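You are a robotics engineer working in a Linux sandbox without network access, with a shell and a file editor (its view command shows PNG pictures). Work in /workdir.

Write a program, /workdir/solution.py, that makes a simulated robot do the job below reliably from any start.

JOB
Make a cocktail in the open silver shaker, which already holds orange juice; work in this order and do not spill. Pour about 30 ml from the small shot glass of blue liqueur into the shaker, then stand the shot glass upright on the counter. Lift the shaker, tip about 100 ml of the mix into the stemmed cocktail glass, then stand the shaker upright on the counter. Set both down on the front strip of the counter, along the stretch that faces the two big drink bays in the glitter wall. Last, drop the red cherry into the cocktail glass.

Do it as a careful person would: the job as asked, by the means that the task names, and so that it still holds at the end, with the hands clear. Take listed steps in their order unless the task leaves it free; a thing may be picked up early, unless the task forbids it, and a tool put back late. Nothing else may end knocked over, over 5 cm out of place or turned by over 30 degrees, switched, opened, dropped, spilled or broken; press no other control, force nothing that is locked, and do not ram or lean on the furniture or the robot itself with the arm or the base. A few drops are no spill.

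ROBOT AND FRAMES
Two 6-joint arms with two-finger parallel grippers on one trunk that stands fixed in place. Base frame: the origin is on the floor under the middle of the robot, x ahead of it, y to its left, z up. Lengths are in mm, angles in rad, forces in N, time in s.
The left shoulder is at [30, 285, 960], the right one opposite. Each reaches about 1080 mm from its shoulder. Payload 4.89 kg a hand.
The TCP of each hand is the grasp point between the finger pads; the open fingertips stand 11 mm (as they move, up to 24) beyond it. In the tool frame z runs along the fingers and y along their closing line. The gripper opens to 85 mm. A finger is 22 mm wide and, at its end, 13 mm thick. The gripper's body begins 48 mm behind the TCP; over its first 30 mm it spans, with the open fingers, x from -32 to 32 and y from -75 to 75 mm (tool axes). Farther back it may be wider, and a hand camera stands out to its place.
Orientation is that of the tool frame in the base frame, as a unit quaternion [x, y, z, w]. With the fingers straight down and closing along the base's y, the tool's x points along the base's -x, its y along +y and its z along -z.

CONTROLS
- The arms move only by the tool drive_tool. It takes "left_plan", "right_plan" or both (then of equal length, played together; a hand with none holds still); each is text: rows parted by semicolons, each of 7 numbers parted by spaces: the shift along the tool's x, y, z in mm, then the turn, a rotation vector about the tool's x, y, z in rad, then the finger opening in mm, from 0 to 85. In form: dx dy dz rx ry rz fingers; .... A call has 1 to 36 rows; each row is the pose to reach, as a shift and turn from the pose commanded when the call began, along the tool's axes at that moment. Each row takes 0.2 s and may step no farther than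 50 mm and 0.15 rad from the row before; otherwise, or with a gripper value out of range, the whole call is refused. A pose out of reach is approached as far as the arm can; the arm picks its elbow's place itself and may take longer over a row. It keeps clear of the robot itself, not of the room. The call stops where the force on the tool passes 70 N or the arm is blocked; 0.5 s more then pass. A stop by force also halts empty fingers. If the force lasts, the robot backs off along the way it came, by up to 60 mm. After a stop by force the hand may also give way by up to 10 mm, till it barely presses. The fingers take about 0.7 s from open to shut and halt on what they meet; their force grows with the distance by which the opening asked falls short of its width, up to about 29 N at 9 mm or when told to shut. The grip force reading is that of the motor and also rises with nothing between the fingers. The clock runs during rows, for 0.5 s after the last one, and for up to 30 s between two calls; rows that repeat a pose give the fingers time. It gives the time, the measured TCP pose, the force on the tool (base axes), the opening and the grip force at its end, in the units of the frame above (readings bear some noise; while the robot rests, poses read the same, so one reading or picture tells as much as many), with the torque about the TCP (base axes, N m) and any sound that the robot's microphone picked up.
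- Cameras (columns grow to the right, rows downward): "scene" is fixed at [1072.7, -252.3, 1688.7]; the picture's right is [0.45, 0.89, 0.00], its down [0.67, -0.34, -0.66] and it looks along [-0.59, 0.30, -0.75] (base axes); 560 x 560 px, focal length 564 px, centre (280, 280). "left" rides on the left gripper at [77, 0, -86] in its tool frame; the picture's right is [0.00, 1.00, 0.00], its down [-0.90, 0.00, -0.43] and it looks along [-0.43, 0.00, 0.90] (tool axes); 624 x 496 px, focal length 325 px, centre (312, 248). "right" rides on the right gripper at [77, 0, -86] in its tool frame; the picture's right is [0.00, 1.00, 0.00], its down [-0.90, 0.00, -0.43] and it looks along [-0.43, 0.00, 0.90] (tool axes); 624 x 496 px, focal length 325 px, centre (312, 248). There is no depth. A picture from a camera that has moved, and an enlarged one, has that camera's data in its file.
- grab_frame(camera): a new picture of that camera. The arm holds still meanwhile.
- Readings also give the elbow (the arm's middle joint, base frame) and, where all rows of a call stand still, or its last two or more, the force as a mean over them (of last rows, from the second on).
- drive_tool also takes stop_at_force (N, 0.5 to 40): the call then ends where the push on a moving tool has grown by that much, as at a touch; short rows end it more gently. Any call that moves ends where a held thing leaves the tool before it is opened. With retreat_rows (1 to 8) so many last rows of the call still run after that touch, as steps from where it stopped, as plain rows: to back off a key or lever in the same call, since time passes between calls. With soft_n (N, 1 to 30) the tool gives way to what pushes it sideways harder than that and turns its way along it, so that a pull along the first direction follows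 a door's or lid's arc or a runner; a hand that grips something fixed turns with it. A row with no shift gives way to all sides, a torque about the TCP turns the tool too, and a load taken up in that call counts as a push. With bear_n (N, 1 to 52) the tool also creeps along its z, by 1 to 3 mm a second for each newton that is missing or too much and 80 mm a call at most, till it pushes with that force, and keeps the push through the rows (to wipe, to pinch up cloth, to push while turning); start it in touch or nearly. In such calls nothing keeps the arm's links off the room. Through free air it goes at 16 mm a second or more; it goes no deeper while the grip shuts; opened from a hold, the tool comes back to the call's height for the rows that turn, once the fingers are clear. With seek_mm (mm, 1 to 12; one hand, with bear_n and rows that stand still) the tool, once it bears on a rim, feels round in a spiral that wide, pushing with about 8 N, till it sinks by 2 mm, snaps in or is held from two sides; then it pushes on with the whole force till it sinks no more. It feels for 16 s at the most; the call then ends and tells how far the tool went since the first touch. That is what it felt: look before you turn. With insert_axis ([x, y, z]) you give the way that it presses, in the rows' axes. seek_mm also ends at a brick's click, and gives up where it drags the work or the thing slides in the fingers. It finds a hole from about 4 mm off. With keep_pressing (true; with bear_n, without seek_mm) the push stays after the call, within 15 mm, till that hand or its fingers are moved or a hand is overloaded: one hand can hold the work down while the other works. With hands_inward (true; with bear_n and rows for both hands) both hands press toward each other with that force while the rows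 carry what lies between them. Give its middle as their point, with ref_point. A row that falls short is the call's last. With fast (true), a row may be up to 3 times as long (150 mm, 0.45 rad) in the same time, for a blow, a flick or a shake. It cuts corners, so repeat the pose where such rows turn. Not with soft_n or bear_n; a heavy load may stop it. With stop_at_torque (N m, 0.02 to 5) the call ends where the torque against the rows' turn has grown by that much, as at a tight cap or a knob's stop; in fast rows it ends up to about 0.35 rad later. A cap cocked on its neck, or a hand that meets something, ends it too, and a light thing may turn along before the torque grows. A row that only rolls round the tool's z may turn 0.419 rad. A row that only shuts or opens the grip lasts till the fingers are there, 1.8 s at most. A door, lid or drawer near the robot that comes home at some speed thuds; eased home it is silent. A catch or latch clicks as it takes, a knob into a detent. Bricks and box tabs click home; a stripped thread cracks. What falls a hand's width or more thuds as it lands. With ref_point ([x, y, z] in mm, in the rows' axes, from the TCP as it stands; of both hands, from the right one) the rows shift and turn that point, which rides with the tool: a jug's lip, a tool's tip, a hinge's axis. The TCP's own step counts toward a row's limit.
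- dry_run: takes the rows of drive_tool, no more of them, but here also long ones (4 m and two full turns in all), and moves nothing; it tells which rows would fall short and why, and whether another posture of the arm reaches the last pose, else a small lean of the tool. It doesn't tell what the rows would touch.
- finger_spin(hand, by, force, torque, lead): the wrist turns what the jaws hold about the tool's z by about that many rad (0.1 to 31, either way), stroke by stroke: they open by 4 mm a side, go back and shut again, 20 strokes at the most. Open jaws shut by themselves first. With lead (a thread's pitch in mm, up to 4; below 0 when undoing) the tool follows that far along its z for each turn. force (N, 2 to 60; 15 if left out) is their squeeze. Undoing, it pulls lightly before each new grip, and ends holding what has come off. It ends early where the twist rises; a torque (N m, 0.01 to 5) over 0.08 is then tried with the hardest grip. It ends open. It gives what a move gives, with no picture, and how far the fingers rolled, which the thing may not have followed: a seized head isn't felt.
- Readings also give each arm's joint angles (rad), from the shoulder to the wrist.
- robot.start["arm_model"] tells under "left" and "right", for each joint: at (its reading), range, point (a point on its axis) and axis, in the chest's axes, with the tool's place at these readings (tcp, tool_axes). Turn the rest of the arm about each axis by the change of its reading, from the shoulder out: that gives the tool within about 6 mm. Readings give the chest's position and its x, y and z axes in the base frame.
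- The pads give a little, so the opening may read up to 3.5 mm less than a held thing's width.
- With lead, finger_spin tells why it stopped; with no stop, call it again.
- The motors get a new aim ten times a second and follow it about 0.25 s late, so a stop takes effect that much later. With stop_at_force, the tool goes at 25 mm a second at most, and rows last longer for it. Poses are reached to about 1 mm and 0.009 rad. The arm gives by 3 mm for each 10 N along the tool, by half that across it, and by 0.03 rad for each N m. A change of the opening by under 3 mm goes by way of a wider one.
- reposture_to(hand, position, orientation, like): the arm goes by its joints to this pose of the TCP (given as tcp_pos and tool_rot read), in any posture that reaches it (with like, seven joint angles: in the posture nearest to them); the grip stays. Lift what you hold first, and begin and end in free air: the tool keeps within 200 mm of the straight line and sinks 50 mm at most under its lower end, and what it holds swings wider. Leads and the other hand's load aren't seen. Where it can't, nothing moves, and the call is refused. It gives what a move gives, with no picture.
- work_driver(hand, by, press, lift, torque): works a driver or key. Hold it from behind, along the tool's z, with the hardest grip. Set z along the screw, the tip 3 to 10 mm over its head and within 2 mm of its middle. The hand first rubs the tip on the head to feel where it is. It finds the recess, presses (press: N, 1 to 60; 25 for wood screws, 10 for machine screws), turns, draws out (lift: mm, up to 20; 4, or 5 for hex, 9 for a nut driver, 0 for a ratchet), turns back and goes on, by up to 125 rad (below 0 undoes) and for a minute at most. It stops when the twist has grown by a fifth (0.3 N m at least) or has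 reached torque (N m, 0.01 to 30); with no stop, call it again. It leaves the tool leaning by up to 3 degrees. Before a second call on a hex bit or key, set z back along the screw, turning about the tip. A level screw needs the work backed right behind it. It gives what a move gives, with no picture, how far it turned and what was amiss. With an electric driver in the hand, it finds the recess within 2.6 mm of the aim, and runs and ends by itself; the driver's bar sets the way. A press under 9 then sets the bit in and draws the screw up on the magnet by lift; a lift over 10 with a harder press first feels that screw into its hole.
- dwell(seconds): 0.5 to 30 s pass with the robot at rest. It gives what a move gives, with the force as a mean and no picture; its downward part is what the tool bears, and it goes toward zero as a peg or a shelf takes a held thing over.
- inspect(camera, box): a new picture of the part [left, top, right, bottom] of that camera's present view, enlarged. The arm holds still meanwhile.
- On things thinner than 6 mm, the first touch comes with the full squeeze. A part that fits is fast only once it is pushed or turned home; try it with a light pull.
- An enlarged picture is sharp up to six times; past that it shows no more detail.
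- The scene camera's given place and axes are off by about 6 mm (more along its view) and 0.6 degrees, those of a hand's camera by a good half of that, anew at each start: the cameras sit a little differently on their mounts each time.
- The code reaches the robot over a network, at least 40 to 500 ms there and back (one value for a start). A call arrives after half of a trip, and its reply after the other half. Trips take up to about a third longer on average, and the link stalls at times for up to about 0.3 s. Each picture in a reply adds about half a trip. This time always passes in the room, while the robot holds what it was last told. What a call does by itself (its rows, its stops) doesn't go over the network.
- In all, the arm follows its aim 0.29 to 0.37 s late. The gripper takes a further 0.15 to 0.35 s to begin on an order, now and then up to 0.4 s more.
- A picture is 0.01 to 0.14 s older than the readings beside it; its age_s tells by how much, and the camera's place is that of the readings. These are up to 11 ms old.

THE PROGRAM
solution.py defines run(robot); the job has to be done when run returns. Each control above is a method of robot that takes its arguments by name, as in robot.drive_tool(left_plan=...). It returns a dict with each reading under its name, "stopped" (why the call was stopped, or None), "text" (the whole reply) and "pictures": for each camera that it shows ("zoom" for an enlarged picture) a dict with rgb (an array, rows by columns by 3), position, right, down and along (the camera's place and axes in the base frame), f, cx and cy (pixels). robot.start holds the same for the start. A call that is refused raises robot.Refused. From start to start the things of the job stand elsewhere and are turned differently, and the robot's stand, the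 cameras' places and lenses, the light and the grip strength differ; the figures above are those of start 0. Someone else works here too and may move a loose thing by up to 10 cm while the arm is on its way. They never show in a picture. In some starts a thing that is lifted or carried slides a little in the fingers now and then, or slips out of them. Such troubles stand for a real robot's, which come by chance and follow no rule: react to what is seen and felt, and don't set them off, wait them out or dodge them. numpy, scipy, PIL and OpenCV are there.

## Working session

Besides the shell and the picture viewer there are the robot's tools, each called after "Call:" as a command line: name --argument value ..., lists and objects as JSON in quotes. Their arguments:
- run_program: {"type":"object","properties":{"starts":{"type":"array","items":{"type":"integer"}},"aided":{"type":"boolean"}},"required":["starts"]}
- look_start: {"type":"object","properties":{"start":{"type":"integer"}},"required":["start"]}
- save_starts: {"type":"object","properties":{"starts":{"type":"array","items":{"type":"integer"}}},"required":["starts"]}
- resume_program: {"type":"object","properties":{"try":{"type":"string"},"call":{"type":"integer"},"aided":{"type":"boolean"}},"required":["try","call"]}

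Start 0 reads:
clock: 0.0
left_tcp_pos: [429.2, 201.8, 1239.1]
left_tool_rot: [0.0, 1.0, 0.0, 0.0]
left_ft_force: [0.1, 1.3, -0.2]
left_moment: [0.02, 0.0, -0.04]
left_gripper_width: 85.1
left_gripper_force: 0.0
left_joint angles: [0.216, -0.168, 0.0, 1.475, 1.307, 1.571, 0.216]
left_elbow: [-9.4, 427.3, 1380.0]
right_tcp_pos: [432.7, -193.9, 1240.4]
right_tool_rot: [0.0, 1.0, 0.0, 0.0]
right_ft_force: [1.0, -1.2, 0.7]
right_moment: [0.01, -0.03, 0.02]
right_gripper_width: 85.4
right_gripper_force: 0.1
right_joint angles: [0.234, -0.15, 0.0, 1.457, 1.307, 1.571, 0.234]
right_elbow: [-3.3, -428.9, 1380.2]
chest position: [0.1, 0.1, 960.0]
chest axes: [[1.0, -0.0002, 0.0], [0.0002, 1.0, 0.0], [0.0, 0.0, 1.0]]
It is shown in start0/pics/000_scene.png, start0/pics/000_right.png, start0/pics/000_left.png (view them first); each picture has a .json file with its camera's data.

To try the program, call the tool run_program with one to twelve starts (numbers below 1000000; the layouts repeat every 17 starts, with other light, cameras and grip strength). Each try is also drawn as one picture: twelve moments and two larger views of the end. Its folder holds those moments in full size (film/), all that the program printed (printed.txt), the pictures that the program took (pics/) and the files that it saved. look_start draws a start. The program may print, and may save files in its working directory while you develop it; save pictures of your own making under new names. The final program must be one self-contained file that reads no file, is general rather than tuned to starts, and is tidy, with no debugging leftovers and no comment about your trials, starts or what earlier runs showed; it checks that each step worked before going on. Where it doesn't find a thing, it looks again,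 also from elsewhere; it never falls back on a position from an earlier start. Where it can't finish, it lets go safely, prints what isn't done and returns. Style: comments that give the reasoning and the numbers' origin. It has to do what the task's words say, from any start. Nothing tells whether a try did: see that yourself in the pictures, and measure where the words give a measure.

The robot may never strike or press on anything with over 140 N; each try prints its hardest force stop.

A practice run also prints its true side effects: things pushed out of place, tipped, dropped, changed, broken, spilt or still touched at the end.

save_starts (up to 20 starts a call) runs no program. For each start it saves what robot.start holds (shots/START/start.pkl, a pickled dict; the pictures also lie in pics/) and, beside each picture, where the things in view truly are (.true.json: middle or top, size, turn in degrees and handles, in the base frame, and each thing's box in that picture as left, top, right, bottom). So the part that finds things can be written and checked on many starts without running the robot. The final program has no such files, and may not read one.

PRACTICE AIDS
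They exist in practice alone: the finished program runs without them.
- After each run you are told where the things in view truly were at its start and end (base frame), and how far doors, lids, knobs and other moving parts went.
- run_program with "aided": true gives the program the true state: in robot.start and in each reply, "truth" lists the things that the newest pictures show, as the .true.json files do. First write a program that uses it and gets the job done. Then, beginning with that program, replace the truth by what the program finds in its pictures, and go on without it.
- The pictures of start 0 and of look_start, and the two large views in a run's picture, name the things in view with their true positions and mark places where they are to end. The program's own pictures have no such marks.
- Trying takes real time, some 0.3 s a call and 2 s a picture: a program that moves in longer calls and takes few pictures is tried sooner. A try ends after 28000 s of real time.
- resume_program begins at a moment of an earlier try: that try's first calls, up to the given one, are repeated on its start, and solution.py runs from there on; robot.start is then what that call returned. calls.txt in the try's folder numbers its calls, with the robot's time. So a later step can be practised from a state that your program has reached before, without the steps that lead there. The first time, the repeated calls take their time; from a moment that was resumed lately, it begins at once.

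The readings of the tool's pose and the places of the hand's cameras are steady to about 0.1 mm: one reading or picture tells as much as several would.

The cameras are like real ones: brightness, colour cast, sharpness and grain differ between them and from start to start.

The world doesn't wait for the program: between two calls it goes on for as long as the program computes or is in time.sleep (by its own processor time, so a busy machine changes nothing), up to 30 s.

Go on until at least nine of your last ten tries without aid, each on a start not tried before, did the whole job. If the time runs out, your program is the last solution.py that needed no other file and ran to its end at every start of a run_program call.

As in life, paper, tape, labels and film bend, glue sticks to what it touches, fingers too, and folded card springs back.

```bash
cd /workdir; ls -laR . | head -50; cat start0/pics/*.json; nproc; python3 -V; pip list 2>/dev/null
```

```text
.:
total 16
drwxr-xr-x  4 agent agent 4096 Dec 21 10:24 .
drwxr-xr-x 22 root  root  4096 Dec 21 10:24 ..
drwxr-xr-x  2 agent agent 4096 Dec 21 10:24 pics
drwxr-xr-x  3 agent agent 4096 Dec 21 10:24 start0

./pics:
total 8
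drwxr-xr-x 2 agent agent 4096 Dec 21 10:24 .
drwxr-xr-x 4 agent agent 4096 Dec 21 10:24 ..

./start0:
total 12
drwxr-xr-x 3 agent agent 4096 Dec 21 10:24 .
drwxr-xr-x 4 agent agent 4096 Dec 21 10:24 ..
drwxr-xr-x 2 agent agent 4096 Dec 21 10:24 pics

./start0/pics:
total 1112
drwxr-xr-x 2 agent agent   4096 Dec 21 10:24 .
drwxr-xr-x 3 agent agent   4096 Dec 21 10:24 ..
-rw-r--r-- 1 agent agent    192 Jan  1  1970 000_left.json
-rw-r--r-- 1 agent agent 350882 Jan  1  1970 000_left.png
-rw-r--r-- 1 agent agent    193 Jan  1  1970 000_right.json
-rw-r--r-- 1 agent agent 375890 Jan  1  1970 000_right.png
-rw-r--r-- 1 agent agent    197 Jan  1  1970 000_scene.json
-rw-r--r-- 1 agent agent 385813 Jan  1  1970 000_scene.png
{"position": [352.2, 202.1, 1324.4], "right": [-0.0006, 1.0, 0.001], "down": [0.9025, 0.0001, 0.4308], "along": [0.4308, 0.0012, -0.9025], "f": 325.1, "cx": 312.0, "cy": 248.0, "age_s": 0.038}{"position": [355.9, -192.7, 1327.1], "right": [-0.0005, 1.0, 0.0008], "down": [0.9023, 0.0002, 0.4311], "along": [0.4311, 0.001, -0.9023], "f": 325.1, "cx": 312.0, "cy": 248.0, "age_s": 0.035}{"position": [1072.7, -252.3, 1688.7], "right": [0.4497, 0.8932, 0.0], "down": [0.6717, -0.3382, -0.6591], "along": [-0.5887, 0.2964, -0.7521], "f": 563.7, "cx": 280.0, "cy": 280.0, "age_s": 0.113}2
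Python 3.13.15
```

View /workdir/start0/pics/000_scene.png

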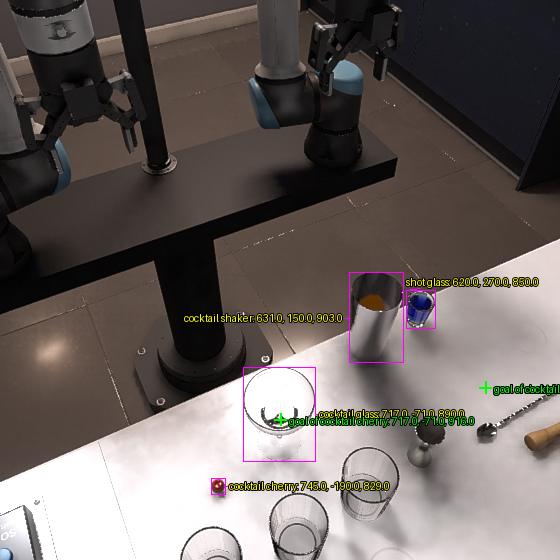

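View /workdir/start0/pics/000_right.png

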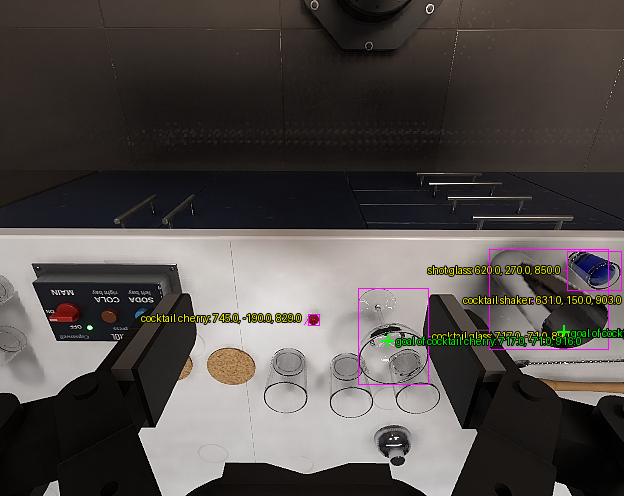

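View /workdir/start0/pics/000_left.png

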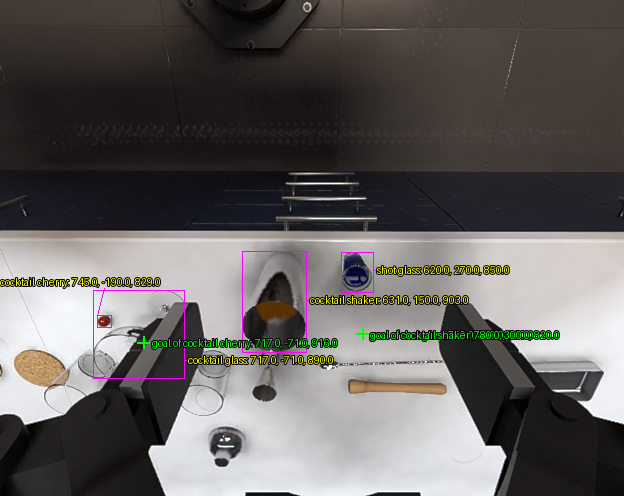

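Call:
save_starts --starts '[0,1,2,3,4,5,6,7,8,9,10,11,12,13,14,15,16]'

```text
shots/0: start.pkl, pics/000_scene.true.json, pics/000_right.true.json, pics/000_left.true.json
shots/1: start.pkl, pics/000_scene.true.json, pics/000_right.true.json, pics/000_left.true.json
shots/2: start.pkl, pics/000_scene.true.json, pics/000_right.true.json, pics/000_left.true.json
shots/3: start.pkl, pics/000_scene.true.json, pics/000_right.true.json, pics/000_left.true.json
shots/4: start.pkl, pics/000_scene.true.json, pics/000_right.true.json, pics/000_left.true.json
shots/5: start.pkl, pics/000_scene.true.json, pics/000_right.true.json, pics/000_left.true.json
shots/6: start.pkl, pics/000_scene.true.json, pics/000_right.true.json, pics/000_left.true.json
shots/7: start.pkl, pics/000_scene.true.json, pics/000_right.true.json, pics/000_left.true.json
shots/8: start.pkl, pics/000_scene.true.json, pics/000_right.true.json, pics/000_left.true.json
shots/9: start.pkl, pics/000_scene.true.json, pics/000_right.true.json, pics/000_left.true.json
shots/10: start.pkl, pics/000_scene.true.json, pics/000_right.true.json, pics/000_left.true.json
shots/11: start.pkl, pics/000_scene.true.json, pics/000_right.true.json, pics/000_left.true.json
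shots/12: start.pkl, pics/000_scene.true.json, pics/000_right.true.json, pics/000_left.true.json
shots/13: start.pkl, pics/000_scene.true.json, pics/000_right.true.json, pics/000_left.true.json
shots/14: start.pkl, pics/000_scene.true.json, pics/000_right.true.json, pics/000_left.true.json
shots/15: start.pkl, pics/000_scene.true.json, pics/000_right.true.json, pics/000_left.true.json
shots/16: start.pkl, pics/000_scene.true.json, pics/000_right.true.json, pics/000_left.true.json
```

Call:
look_start --start 1

```text
clock: 0.0
left_tcp_pos: [442.5, 170.6, 1237.2]
left_tool_rot: [0.0, 1.0, 0.0, 0.0]
left_ft_force: [-0.1, 0.1, -0.5]
left_moment: [-0.01, 0.01, 0.01]
left_gripper_width: 85.1
left_gripper_force: 0.1
left_joint angles: [0.279, -0.103, 0.0, 1.426, 1.323, 1.571, 0.279]
left_elbow: [16.8, 419.9, 1382.6]
right_tcp_pos: [351.4, -164.5, 1324.2]
right_tool_rot: [0.0, 1.0, 0.001, 0.0]
right_ft_force: [0.6, -0.4, 0.2]
right_moment: [-0.02, -0.01, 0.0]
right_gripper_width: 85.3
right_gripper_force: 0.0
right_joint angles: [0.365, -0.19, 0.0, 1.258, 1.068, 1.569, 0.365]
right_elbow: [-18.1, -442.3, 1376.6]
chest position: [0.0, 0.0, 960.0]
chest axes: [[1.0, 0.0, 0.0], [0.0, 1.0, 0.0], [0.0, 0.0, 1.0]]
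pictures: runs/002_start1/pics/000_scene.png, runs/002_start1/pics/000_right.png, runs/002_start1/pics/000_left.png
```

```bash
cd /workdir; ls shots/0 shots/0/pics; cat shots/0/pics/*.true.json; python3 -c "
import pickle
d=pickle.load(open('shots/0/start.pkl','rb'))
for k,v in d.items():
    if k=='pictures':
        for c,p in v.items(): print(c,{a:(b.shape if a=='rgb' else b) for a,b in p.items()})
    else: print(k,repr(v))
"; python3 -c "import cv2,scipy,numpy,PIL;print(cv2.__version__,scipy.__version__,numpy.__version__)"; free -g
```

```text
shots/0:
pics
start.pkl

shots/0/pics:
000_left.json
000_left.png
000_left.true.json
000_right.json
000_right.png
000_right.true.json
000_scene.json
000_scene.png
000_scene.true.json
{"time_s": 0.0, "things": [{"name": "shot glass", "centre": [620.0, 270.0, 850.0], "size": [50.0, 49.0, 60.0], "yaw": -95.0, "tilt": 0, "foot_top_z": [820.0, 880.0], "box": [341, 252, 373, 292]}, {"name": "cocktail shaker", "centre": [631.0, 150.0, 903.0], "size": [83.0, 81.0, 165.0], "yaw": 101.0, "tilt": 0, "foot_top_z": [820.0, 985.0], "box": [242, 251, 306, 352]}, {"name": "bar counter front", "top": [780.0, 300.0, 820.0], "size": [1440.0, 360.0], "yaw": -90.0}, {"name": "cocktail glass", "centre": [717.0, -71.0, 890.0], "size": [103.0, 100.0, 140.0], "yaw": 85.0, "tilt": 0, "foot_top_z": [820.0, 960.0], "handles": [[717.0, -71.0, 872.0]], "box": [93, 290, 184, 378]}, {"name": "cocktail cherry", "centre": [745.0, -190.0, 829.0], "size": [21.0, 20.0, 19.0], "yaw": 44.0, "tilt": 0, "foot_top_z": [820.0, 839.0], "box": [97, 315, 111, 327]}]}{"time_s": 0.0, "things": [{"name": "shot glass", "centre": [620.0, 270.0, 850.0], "size": [50.0, 49.0, 60.0], "yaw": -95.0, "tilt": 0, "foot_top_z": [820.0, 880.0], "box": [567, 251, 621, 290]}, {"name": "cocktail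 shaker", "centre": [631.0, 150.0, 903.0], "size": [83.0, 81.0, 165.0], "yaw": 101.0, "tilt": 0, "foot_top_z": [820.0, 985.0], "box": [489, 249, 608, 349]}, {"name": "bar counter front", "top": [780.0, 300.0, 820.0], "size": [1440.0, 360.0], "yaw": -90.0}, {"name": "cocktail glass", "centre": [717.0, -71.0, 890.0], "size": [103.0, 100.0, 140.0], "yaw": 85.0, "tilt": 0, "foot_top_z": [820.0, 960.0], "handles": [[717.0, -71.0, 872.0]], "box": [358, 288, 428, 384]}, {"name": "cocktail cherry", "centre": [745.0, -190.0, 829.0], "size": [21.0, 20.0, 19.0], "yaw": 44.0, "tilt": 0, "foot_top_z": [820.0, 839.0], "box": [308, 314, 319, 325]}]}{"time_s": 0.0, "things": [{"name": "shot glass", "centre": [620.0, 270.0, 850.0], "size": [50.0, 49.0, 60.0], "yaw": -95.0, "tilt": 0, "foot_top_z": [820.0, 880.0], "box": [406, 290, 435, 328]}, {"name": "cocktail shaker", "centre": [631.0, 150.0, 903.0], "size": [83.0, 81.0, 165.0], "yaw": 101.0, "tilt": 0, "foot_top_z": [820.0, 985.0], "box": [349, 272, 403, 362]}, {"name": "bar counter front", "top": [780.0, 300.0, 820.0], "size": [1440.0, 360.0], "yaw": -90.0}, {"name": "cocktail glass", "centre": [717.0, -71.0, 890.0], "size": [103.0, 100.0, 140.0], "yaw": 85.0, "tilt": 0, "foot_top_z": [820.0, 960.0], "handles": [[717.0, -71.0, 872.0]], "box": [243, 367, 315, 461]}, {"name": "cocktail cherry", "centre": [745.0, -190.0, 829.0], "size": [21.0, 20.0, 19.0], "yaw": 44.0, "tilt": 0, "foot_top_z": [820.0, 839.0], "box": [211, 478, 225, 494]}]}stopped None
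text 'clock: 0.0\nleft_tcp_pos: [429.2, 201.8, 1239.1]\nleft_tool_rot: [0.0, 1.0, 0.0, 0.0]\nleft_ft_force: [0.1, 1.3, -0.2]\nleft_moment: [0.02, 0.0, -0.04]\nleft_gripper_width: 85.1\nleft_gripper_force: 0.0\nleft_joint angles: [0.216, -0.168, 0.0, 1.475, 1.307, 1.571, 0.216]\nleft_elbow: [-9.4, 427.3, 1380.0]\nright_tcp_pos: [432.7, -193.9, 1240.4]\nright_tool_rot: [0.0, 1.0, 0.0, 0.0]\nright_ft_force: [1.0, -1.2, 0.7]\nright_moment: [0.01, -0.03, 0.02]\nright_gripper_width: 85.4\nright_gripper_force: 0.1\nright_joint angles: [0.234, -0.15, 0.0, 1.457, 1.307, 1.571, 0.234]\nright_elbow: [-3.3, -428.9, 1380.2]\nchest position: [0.1, 0.1, 960.0]\nchest axes: [[1.0, -0.0002, 0.0], [0.0002, 1.0, 0.0], [0.0, 0.0, 1.0]]'
clock 0.0
left_tcp_pos [429.2, 201.8, 1239.1]
left_tool_rot [0.0, 1.0, 0.0, 0.0]
left_ft_force [0.1, 1.3, -0.2]
left_moment [0.02, 0.0, -0.04]
left_gripper_width 85.1
left_gripper_force 0.0
left_joint angles [0.216, -0.168, 0.0, 1.475, 1.307, 1.571, 0.216]
left_elbow [-9.4, 427.3, 1380.0]
right_tcp_pos [432.7, -193.9, 1240.4]
right_tool_rot [0.0, 1.0, 0.0, 0.0]
right_ft_force [1.0, -1.2, 0.7]
right_moment [0.01, -0.03, 0.02]
right_gripper_width 85.4
right_gripper_force 0.1
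right_joint angles [0.234, -0.15, 0.0, 1.457, 1.307, 1.571, 0.234]
right_elbow [-3.3, -428.9, 1380.2]
chest position [0.1, 0.1, 960.0]
chest axes [[1.0, -0.0002, 0.0], [0.0002, 1.0, 0.0], [0.0, 0.0, 1.0]]
scene {'position': array([1072.7, -252.3, 1688.7]), 'right': array([0.4497, 0.8932, 0.    ]), 'down': array([ 0.6717, -0.3382, -0.6591]), 'along': array([-0.5887,  0.2964, -0.7521]), 'f': 563.7, 'cx': 280.0, 'cy': 280.0, 'age_s': 0.113, 'rgb': (560, 560, 3)}
right {'position': array([ 355.9, -192.7, 1327.1]), 'right': array([-5.e-04,  1.e+00,  8.e-04]), 'down': array([9.023e-01, 2.000e-04, 4.311e-01]), 'along': array([ 0.4311,  0.001 , -0.9023]), 'f': 325.1, 'cx': 312.0, 'cy': 248.0, 'age_s': 0.035, 'rgb': (496, 624, 3)}
left {'position': array([ 352.2,  202.1, 1324.4]), 'right': array([-6.e-04,  1.e+00,  1.e-03]), 'down': array([9.025e-01, 1.000e-04, 4.308e-01]), 'along': array([ 0.4308,  0.0012, -0.9025]), 'f': 325.1, 'cx': 312.0, 'cy': 248.0, 'age_s': 0.038, 'rgb': (496, 624, 3)}
arm_model {'left': {'at': [0.2159, -0.16808, 0.0, 1.47515, 1.30725, 1.5708, 0.21572], 'range': [[-2.96706, 2.96706], [-1.65806, 1.95477], [0.0, 0.0], [0.03491, 2.86234], [-1.15192, 4.76475], [-2.96706, 2.96706], [-3.05433, 3.05433]], 'point': [[60.0, 420.0, 0.0], [30.4, 285.2, 0.0], [30.4, 285.2, 0.0], [-10.9, 428.4, 419.0], [358.8, 347.3, 521.2], [331.6, 223.3, 521.2], [429.2, 201.8, 421.2]], 'axis': [[0.0, 0.0, -1.0], [0.2142, 0.9768, 0.0], [0.0, 0.0, 0.0], [0.2142, 0.9768, 0.0], [-0.2142, -0.9768, 0.0], [0.9768, -0.2142, 0.0001], [-0.0001, 0.0001, 1.0]], 'slides': [False, False, False, False, False, False, False], 'tcp': [429.3, 201.8, 279.1], 'tool_axes': [[-1.0, 0.0002, -0.0001], [0.0002, 1.0, -0.0001], [0.0001, -0.0001, -1.0]]}, 'right': {'at': [0.23353, -0.14992, 0.0, 1.457, 1.30725,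 1.5708, 0.2337], 'range': [[-2.96706, 2.96706], [-1.65806, 1.95477], [0.0, 0.0], [0.03491, 2.86234], [-1.15192, 4.76475], [-2.96706, 2.96706], [-3.05433, 3.05433]], 'point': [[60.0, -420.0, 0.0], [28.1, -285.7, 0.0], [28.1, -285.7, 0.0], [-3.4, -427.9, 420.2], [364.8, -340.3, 522.4], [335.4, -216.8, 522.4], [432.7, -193.6, 422.4]], 'axis': [[0.0, 0.0, 1.0], [-0.2314, 0.9729, 0.0], [0.0, 0.0, 0.0], [-0.2314, 0.9729, 0.0], [0.2314, -0.9729, 0.0], [-0.9729, -0.2314, -0.0001], [0.0001, 0.0, -1.0]], 'slides': [False, False, False, False, False, False, False], 'tcp': [432.7, -193.6, 280.4], 'tool_axes': [[-1.0, 0.0002, -0.0001], [0.0002, 1.0, 0.0], [0.0001, 0.0, -1.0]]}}
4.12.0 1.16.1 2.3.5
               total        used        free      shared  buff/cache   available
Mem:               3           0           3           0           0           3
Swap:              0           0           0
```

View /workdir/runs/002_start1/pics/000_scene.png

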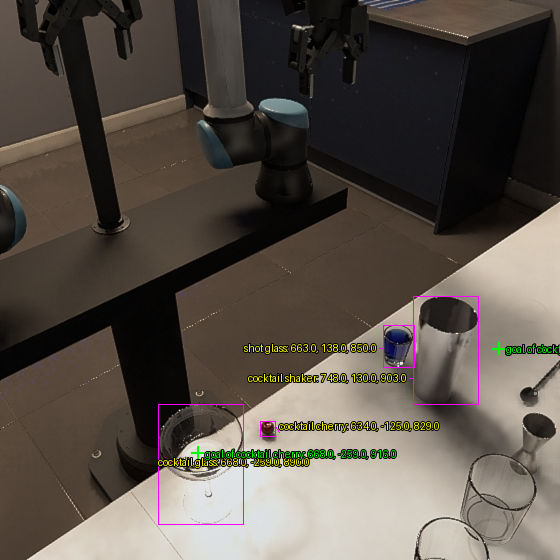

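View /workdir/runs/002_start1/pics/000_right.png

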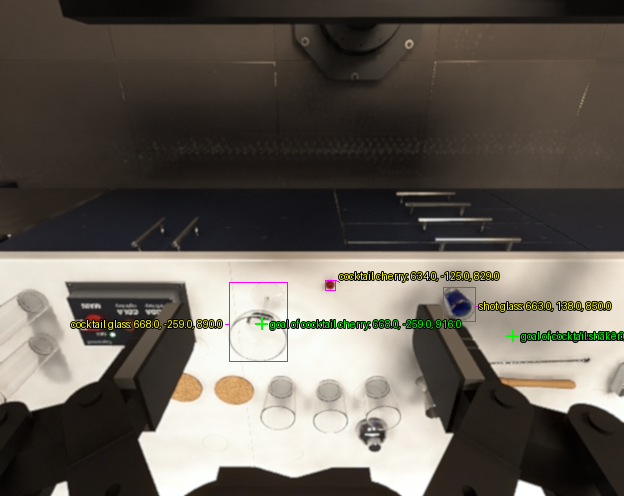

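```bash
cd /workdir; cat > tab.py <<'E'
import json,pickle,glob,numpy as np
from PIL import Image
for s in range(17):
    T={}
    for f in glob.glob(f'shots/{s}/pics/*.true.json'):
        for t in json.load(open(f))['things']: T[t['name']]=t
    d=pickle.load(open(f'shots/{s}/start.pkl','rb'))
    print(s,' | '.join(f"{k.split()[-1] if 'shot' not in k else 'shot'} {T[k].get('centre',T[k].get('top'))} {T[k]['size']}" +(f" yaw {T[k]['yaw']}" if 'top' in T[k] else '') for k in sorted(T)))
    print('    ',d['left_tcp_pos'],d['right_tcp_pos'],d['pictures']['scene']['position'],d['pictures']['scene']['f'],d['pictures']['left']['f'],d['pictures']['right']['f'],d['chest position'])
for cam in ['scene','left','right']:
    ims=[Image.fromarray(pickle.load(open(f'shots/{s}/start.pkl','rb'))['pictures'][cam]['rgb']) for s in range(17)]
    w,h=ims[0].size
    for k in range(2):
        M=Image.new('RGB',(w*3,h*3))
        for i,im in enumerate(ims[k*9:k*9+9]): M.paste(im,(i%3*w,i//3*h))
        M.save(f'pics/m_{cam}{k}.png')
E
python3 tab.py
```

```text
0 front [780.0, 300.0, 820.0] [1440.0, 360.0] yaw -90.0 | cherry [745.0, -190.0, 829.0] [21.0, 20.0, 19.0] | glass [717.0, -71.0, 890.0] [103.0, 100.0, 140.0] | shaker [631.0, 150.0, 903.0] [83.0, 81.0, 165.0] | shot [620.0, 270.0, 850.0] [50.0, 49.0, 60.0]
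     [429.2, 201.8, 1239.1] [432.7, -193.9, 1240.4] [1072.7 -252.3 1688.7] 563.7 325.1 325.1 [0.1, 0.1, 960.0]
1 front [780.0, 300.0, 820.0] [1440.0, 360.0] yaw -90.0 | cherry [634.0, -125.0, 829.0] [21.0, 20.0, 19.0] | glass [668.0, -259.0, 890.0] [103.0, 100.0, 140.0] | shaker [748.0, 130.0, 903.0] [83.0, 81.0, 165.0] | shot [663.0, 138.0, 850.0] [50.0, 49.0, 60.0]
     [442.5, 170.6, 1237.2] [351.4, -164.5, 1324.2] [1086.9 -488.9 1564.5] 594.2 325.1 325.1 [0.0, 0.0, 960.0]
2 front [730.0, 300.0, 820.0] [1440.0, 360.0] yaw -90.0 | cherry [547.0, -195.0, 829.0] [21.0, 20.0, 19.0] | glass [706.0, -120.0, 890.0] [103.0, 100.0, 140.0] | shaker [567.0, 3.0, 903.0] [83.0, 81.0, 165.0] | shot [724.0, 185.0, 850.0] [50.0, 49.0, 60.0]
     [455.9, 130.6, 1196.1] [487.5, -276.6, 1248.7] [ 988.9  193.1 1702.5] 573.0 325.1 325.1 [0.0, 0.1, 959.8]
3 front [780.0, 300.0, 820.0] [1440.0, 360.0] yaw -90.0 | cherry [834.0, -210.0, 829.0] [21.0, 20.0, 19.0] | glass [698.0, -219.0, 890.0] [103.0, 100.0, 140.0] | shaker [902.0, 147.0, 903.0] [83.0, 81.0, 165.0] | shot [628.0, 301.0, 850.0] [50.0, 49.0, 60.0]
     [425.3, 209.9, 1241.5] [354.6, -157.2, 1315.8] [1200.1  211.4 1721.7] 530.1 325.1 325.1 [-0.1, -0.1, 959.9]
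4 front [780.0, 350.0, 820.0] [1440.0, 360.0] yaw -90.0 | cherry [620.0, -217.0, 829.0] [21.0, 20.0, 19.0] | glass [617.0, -43.0, 890.0] [103.0, 100.0, 140.0] | shaker [645.0, 182.0, 903.0] [83.0, 81.0, 165.0] | shot [792.0, 314.0, 850.0] [50.0, 49.0, 60.0]
     [325.9, 210.6, 1323.5] [366.0, -128.2, 1254.6] [1300.6  -88.2 1481.8] 603.0 325.1 325.1 [0.1, 0.0, 959.9]
5 front [780.0, 250.0, 820.0] [1440.0, 360.0] yaw -90.0 | cherry [771.0, -285.0, 829.0] [21.0, 20.0, 19.0] | glass [641.0, -367.0, 890.0] [103.0, 100.0, 140.0] | shaker [712.0, -18.0, 903.0] [83.0, 81.0, 165.0] | shot [640.0, 118.0, 850.0] [50.0, 49.0, 60.0]
     [376.1, 95.3, 1272.2] [406.4, -244.9, 1298.1] [1051.6  218.1 1632.5] 556.3 325.1 325.1 [0.0, 0.1, 960.0]
6 front [780.0, 300.0, 820.0] [1440.0, 360.0] yaw -90.0 | cherry [785.0, -297.0, 829.0] [21.0, 20.0, 19.0] | glass [717.0, -143.0, 890.0] [103.0, 100.0, 140.0] | shaker [632.0, 91.0, 903.0] [83.0, 81.0, 165.0] | shot [748.0, 269.0, 850.0] [50.0, 49.0, 60.0]
     [431.1, 197.2, 1258.9] [430.3, -199.3, 1253.2] [1243.8 -252.6 1627.7] 558.3 325.1 325.1 [-0.1, 0.1, 960.2]
7 front [780.0, 250.0, 820.0] [1440.0, 360.0] yaw -90.0 | cherry [839.0, -246.0, 829.0] [21.0, 20.0, 19.0] | glass [634.0, -213.0, 890.0] [103.0, 100.0, 140.0] | shaker [650.0, -7.0, 903.0] [83.0, 81.0, 165.0] | shot [937.0, 146.0, 850.0] [50.0, 49.0, 60.0]
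     [369.0, 120.3, 1264.9] [345.6, -176.3, 1314.5] [  97.8 -615.4 1384.3] 603.5 325.1 325.1 [-0.1, 0.1, 960.1]
8 front [830.0, 350.0, 820.0] [1440.0, 360.0] yaw -90.0 | cherry [917.0, -262.0, 829.0] [21.0, 20.0, 19.0] | glass [694.0, -197.0, 890.0] [103.0, 100.0, 140.0] | shaker [820.0, 102.0, 903.0] [83.0, 81.0, 165.0] | shot [709.0, 222.0, 850.0] [50.0, 49.0, 60.0]
     [448.6, 153.5, 1233.4] [477.8, -292.7, 1226.1] [1424.7 -152.1 1522.4] 612.7 325.1 325.1 [0.0, 0.1, 960.1]Traceback (most recent call last):
  File "/workdir/tab.py", line 8, in <module>
    print(s,' | '.join(f"{k.split()[-1] if 'shot' not in k else 'shot'} {T[k].get('centre',T[k].get('top'))} {T[k]['size']}" +(f" yaw {T[k]['yaw']}" if 'top' in T[k] else '') for k in sorted(T)))
            ~~~~~~~~~~^^^^^^^^^^^^^^^^^^^^^^^^^^^^^^^^^^^^^^^^^^^^^^^^^^^^^^^^^^^^^^^^^^^^^^^^^^^^^^^^^^^^^^^^^^^^^^^^^^^^^^^^^^^^^^^^^^^^^^^^^^^^^^^^^^^^^^^^^^^^^^^^^^^^^^^^^^^^^^^^^^^^^^^^^^^^
  File "/workdir/tab.py", line 8, in <genexpr>
    print(s,' | '.join(f"{k.split()[-1] if 'shot' not in k else 'shot'} {T[k].get('centre',T[k].get('top'))} {T[k]['size']}" +(f" yaw {T[k]['yaw']}" if 'top' in T[k] else '') for k in sorted(T)))
                                                                                                              ~~~~^^^^^^^^
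KeyError: 'size'
```

View /workdir/pics/m_scene0.png

```text
The path /workdir/pics/m_scene0.png does not exist. Please provide a valid path.
```

View /workdir/pics/m_left0.png

```text
The path /workdir/pics/m_left0.png does not exist. Please provide a valid path.
```

```bash
cd /workdir; cat shots/9/pics/*.true.json; echo; sed -i "s/T\[t\['name'\]\]=t/T.setdefault(t['name'],{}).update(t)/; s/T\[k\]\['size'\]/T[k].get('size')/; s/T\[k\]\['yaw'\]/T[k].get('yaw')/" tab.py; python3 tab.py | tail -16
```

```text
{"time_s": 0.0, "things": [{"name": "shot glass", "centre": [618.0, 220.0, 850.0], "size": [50.0, 49.0, 60.0], "yaw": 79.0, "tilt": 0, "foot_top_z": [820.0, 880.0], "box": [360, 271, 388, 308]}, {"name": "cocktail shaker", "centre": [716.0, 10.0, 903.0], "size": [83.0, 81.0, 165.0], "yaw": 160.0, "tilt": 0, "foot_top_z": [820.0, 985.0], "box": [223, 308, 278, 403]}, {"name": "bar counter front", "top": [780.0, 250.0, 820.0], "size": [1440.0, 360.0], "yaw": -90.0}, {"name": "cocktail glass", "centre": [785.0, -350.0, 890.0], "size": [103.0, 100.0, 140.0], "yaw": 95.0, "tilt": 0, "foot_top_z": [820.0, 960.0], "handles": [[785.0, -350.0, 872.0]], "box": [17, 333, 113, 409]}, {"name": "cocktail cherry", "centre": [824.0, -85.0, 829.0], "size": [21.0, 20.0, 19.0], "yaw": -56.0, "tilt": 0, "foot_top_z": [820.0, 839.0], "box": [216, 358, 226, 368]}, {"name": "soda button", "centre": [715.0, -540.0, 861.0], "handles": [[715.0, -540.0, 866.0]], "moves": "slides", "axis": [0.0, 0.0, -1.0], "now": -0.0, "shut_open": [0.0, 4.0]}]}{"time_s": 0.0, "things": [{"name": "shot glass", "centre": [618.0, 220.0, 850.0], "size": [50.0, 49.0, 60.0], "yaw": 79.0, "tilt": 0, "foot_top_z": [820.0, 880.0]}, {"name": "cocktail shaker", "centre": [716.0, 10.0, 903.0], "size": [83.0, 81.0,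 165.0], "yaw": 160.0, "tilt": 0, "foot_top_z": [820.0, 985.0], "box": [526, 247, 624, 350]}, {"name": "bar counter front", "top": [780.0, 250.0, 820.0], "size": [1440.0, 360.0], "yaw": -90.0}, {"name": "cocktail glass", "centre": [785.0, -350.0, 890.0], "size": [103.0, 100.0, 140.0], "yaw": 95.0, "tilt": 0, "foot_top_z": [820.0, 960.0], "handles": [[785.0, -350.0, 872.0]], "box": [301, 280, 374, 379]}, {"name": "cocktail cherry", "centre": [824.0, -85.0, 829.0], "size": [21.0, 20.0, 19.0], "yaw": -56.0, "tilt": 0, "foot_top_z": [820.0, 839.0], "box": [471, 311, 484, 324]}, {"name": "soda button", "centre": [715.0, -540.0, 861.0], "handles": [[715.0, -540.0, 866.0]], "moves": "slides", "axis": [0.0, 0.0, -1.0], "now": -0.0, "shut_open": [0.0, 4.0], "box": [208, 266, 225, 283]}]}{"time_s": 0.0, "things": [{"name": "shot glass", "centre": [618.0, 220.0, 850.0], "size": [50.0, 49.0, 60.0], "yaw": 79.0, "tilt": 0, "foot_top_z": [820.0, 880.0], "box": [288, 469, 322, 509]}, {"name": "cocktail shaker", "centre": [716.0, 10.0, 903.0], "size": [83.0, 81.0, 165.0], "yaw": 160.0, "tilt": 0, "foot_top_z": [820.0, 985.0], "box": [168, 331, 225, 419]}, {"name": "bar counter front", "top": [780.0, 250.0, 820.0], "size": [1440.0, 360.0], "yaw": -90.0}, {"name": "cocktail glass", "centre": [785.0, -350.0, 890.0], "size": [103.0, 100.0, 140.0], "yaw": 95.0, "tilt": 0, "foot_top_z": [820.0, 960.0], "handles": [[785.0, -350.0, 872.0]], "box": [85, 200, 146, 279]}, {"name": "cocktail cherry", "centre": [824.0, -85.0, 829.0], "size": [21.0, 20.0, 19.0], "yaw": -56.0, "tilt": 0, "foot_top_z": [820.0, 839.0], "box": [128, 368, 141, 381]}, {"name": "soda button", "centre": [715.0, -540.0, 861.0], "handles": [[715.0, -540.0, 866.0]], "moves": "slides", "axis": [0.0, 0.0, -1.0], "now": -0.0, "shut_open":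 [0.0, 4.0], "box": [134, 181, 146, 191]}]}
9 front [780.0, 250.0, 820.0] [1440.0, 360.0] yaw -90.0 | cherry [824.0, -85.0, 829.0] [21.0, 20.0, 19.0] | glass [785.0, -350.0, 890.0] [103.0, 100.0, 140.0] | shaker [716.0, 10.0, 903.0] [83.0, 81.0, 165.0] | shot [618.0, 220.0, 850.0] [50.0, 49.0, 60.0] | button [715.0, -540.0, 861.0] None
     [372.4, 108.3, 1270.3] [534.1, -384.3, 1225.4] [ 745.4  476.8 1732.6] 565.3 325.1 325.1 [-0.0, -0.1, 960.0]
10 front [830.0, 300.0, 820.0] [1440.0, 360.0] yaw -90.0 | cherry [799.0, -365.0, 829.0] [21.0, 20.0, 19.0] | glass [827.0, -227.0, 890.0] [103.0, 100.0, 140.0] | shaker [887.0, 3.0, 903.0] [83.0, 81.0, 165.0] | shot [805.0, 190.0, 850.0] [50.0, 49.0, 60.0]
     [366.9, 126.3, 1258.7] [472.2, -302.1, 1217.3] [1164.    77.3 1757.6] 638.4 325.1 325.1 [0.0, -0.1, 960.0]
11 front [830.0, 250.0, 820.0] [1440.0, 360.0] yaw -90.0 | cherry [850.0, -312.0, 829.0] [21.0, 20.0, 19.0] | glass [717.0, -66.0, 890.0] [103.0, 100.0, 140.0] | shaker [819.0, 67.0, 903.0] [83.0, 81.0, 165.0] | shot [760.0, 505.0, 850.0] [50.0, 49.0, 60.0]
     [361.3, 141.5, 1319.1] [437.9, -181.6, 1246.4] [1265.5  -61.4 1821.7] 548.5 325.1 325.1 [-0.0, -0.0, 960.0]
12 front [830.0, 350.0, 820.0] [1440.0, 360.0] yaw -90.0 | cherry [781.0, -245.0, 829.0] [21.0, 20.0, 19.0] | glass [767.0, -95.0, 890.0] [103.0, 100.0, 140.0] | shaker [737.0, 94.0, 903.0] [83.0, 81.0, 165.0] | shot [793.0, 428.0, 850.0] [50.0, 49.0, 60.0]
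     [437.1, 184.6, 1227.1] [499.8, -253.7, 1239.8] [1042.3 -576.5 1529.8] 547.5 325.1 325.1 [-0.0, -0.0, 960.1]
13 front [780.0, 350.0, 820.0] [1440.0, 360.0] yaw -90.0 | cherry [711.0, -81.0, 829.0] [21.0, 20.0, 19.0] | glass [624.0, -51.0, 890.0] [103.0, 100.0, 140.0] | shaker [629.0, 123.0, 903.0] [83.0, 81.0, 165.0] | shot [693.0, 286.0, 850.0] [50.0, 49.0, 60.0]
     [397.3, 259.0, 1278.1] [365.0, -132.1, 1276.9] [1067.9 -266.3 1572.5] 566.7 325.1 325.1 [-0.0, -0.3, 960.0]
14 front [830.0, 250.0, 820.0] [1440.0, 360.0] yaw -90.0 | cherry [696.0, -294.0, 829.0] [21.0, 20.0, 19.0] | glass [760.0, -180.0, 890.0] [103.0, 100.0, 140.0] | shaker [830.0, 17.0, 903.0] [83.0, 81.0, 165.0] | shot [773.0, 295.0, 850.0] [50.0, 49.0, 60.0]
     [462.1, 107.1, 1220.8] [423.6, -212.9, 1263.2] [ 865.1 -634.6 1587.9] 593.2 325.1 325.1 [0.1, 0.1, 960.0]
15 front [780.0, 300.0, 820.0] [1440.0, 360.0] yaw -90.0 | cherry [777.0, -413.0, 829.0] [21.0, 20.0, 19.0] | glass [632.0, -206.0, 890.0] [103.0, 100.0, 140.0] | shaker [749.0, 330.0, 903.0] [83.0, 81.0, 165.0] | shot [713.0, 245.0, 850.0] [50.0, 49.0, 60.0]
     [346.9, 174.0, 1317.9] [353.1, -160.8, 1314.9] [1388.  -929.5 1570.1] 734.8 325.1 325.1 [0.0, 0.0, 959.9]
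16 front [780.0, 350.0, 820.0] [1440.0, 360.0] yaw -90.0 | cherry [641.0, -361.0, 829.0] [21.0, 20.0, 19.0] | glass [788.0, -129.0, 890.0] [103.0, 100.0, 140.0] | shaker [702.0, -5.0, 903.0] [83.0, 81.0, 165.0] | shot [792.0, 227.0, 850.0] [50.0, 49.0, 60.0]
     [443.7, 166.7, 1238.3] [358.9, -147.9, 1321.6] [ 851.5 -636.  1656.3] 562.2 325.1 325.1 [0.0, 0.1, 960.0]
```

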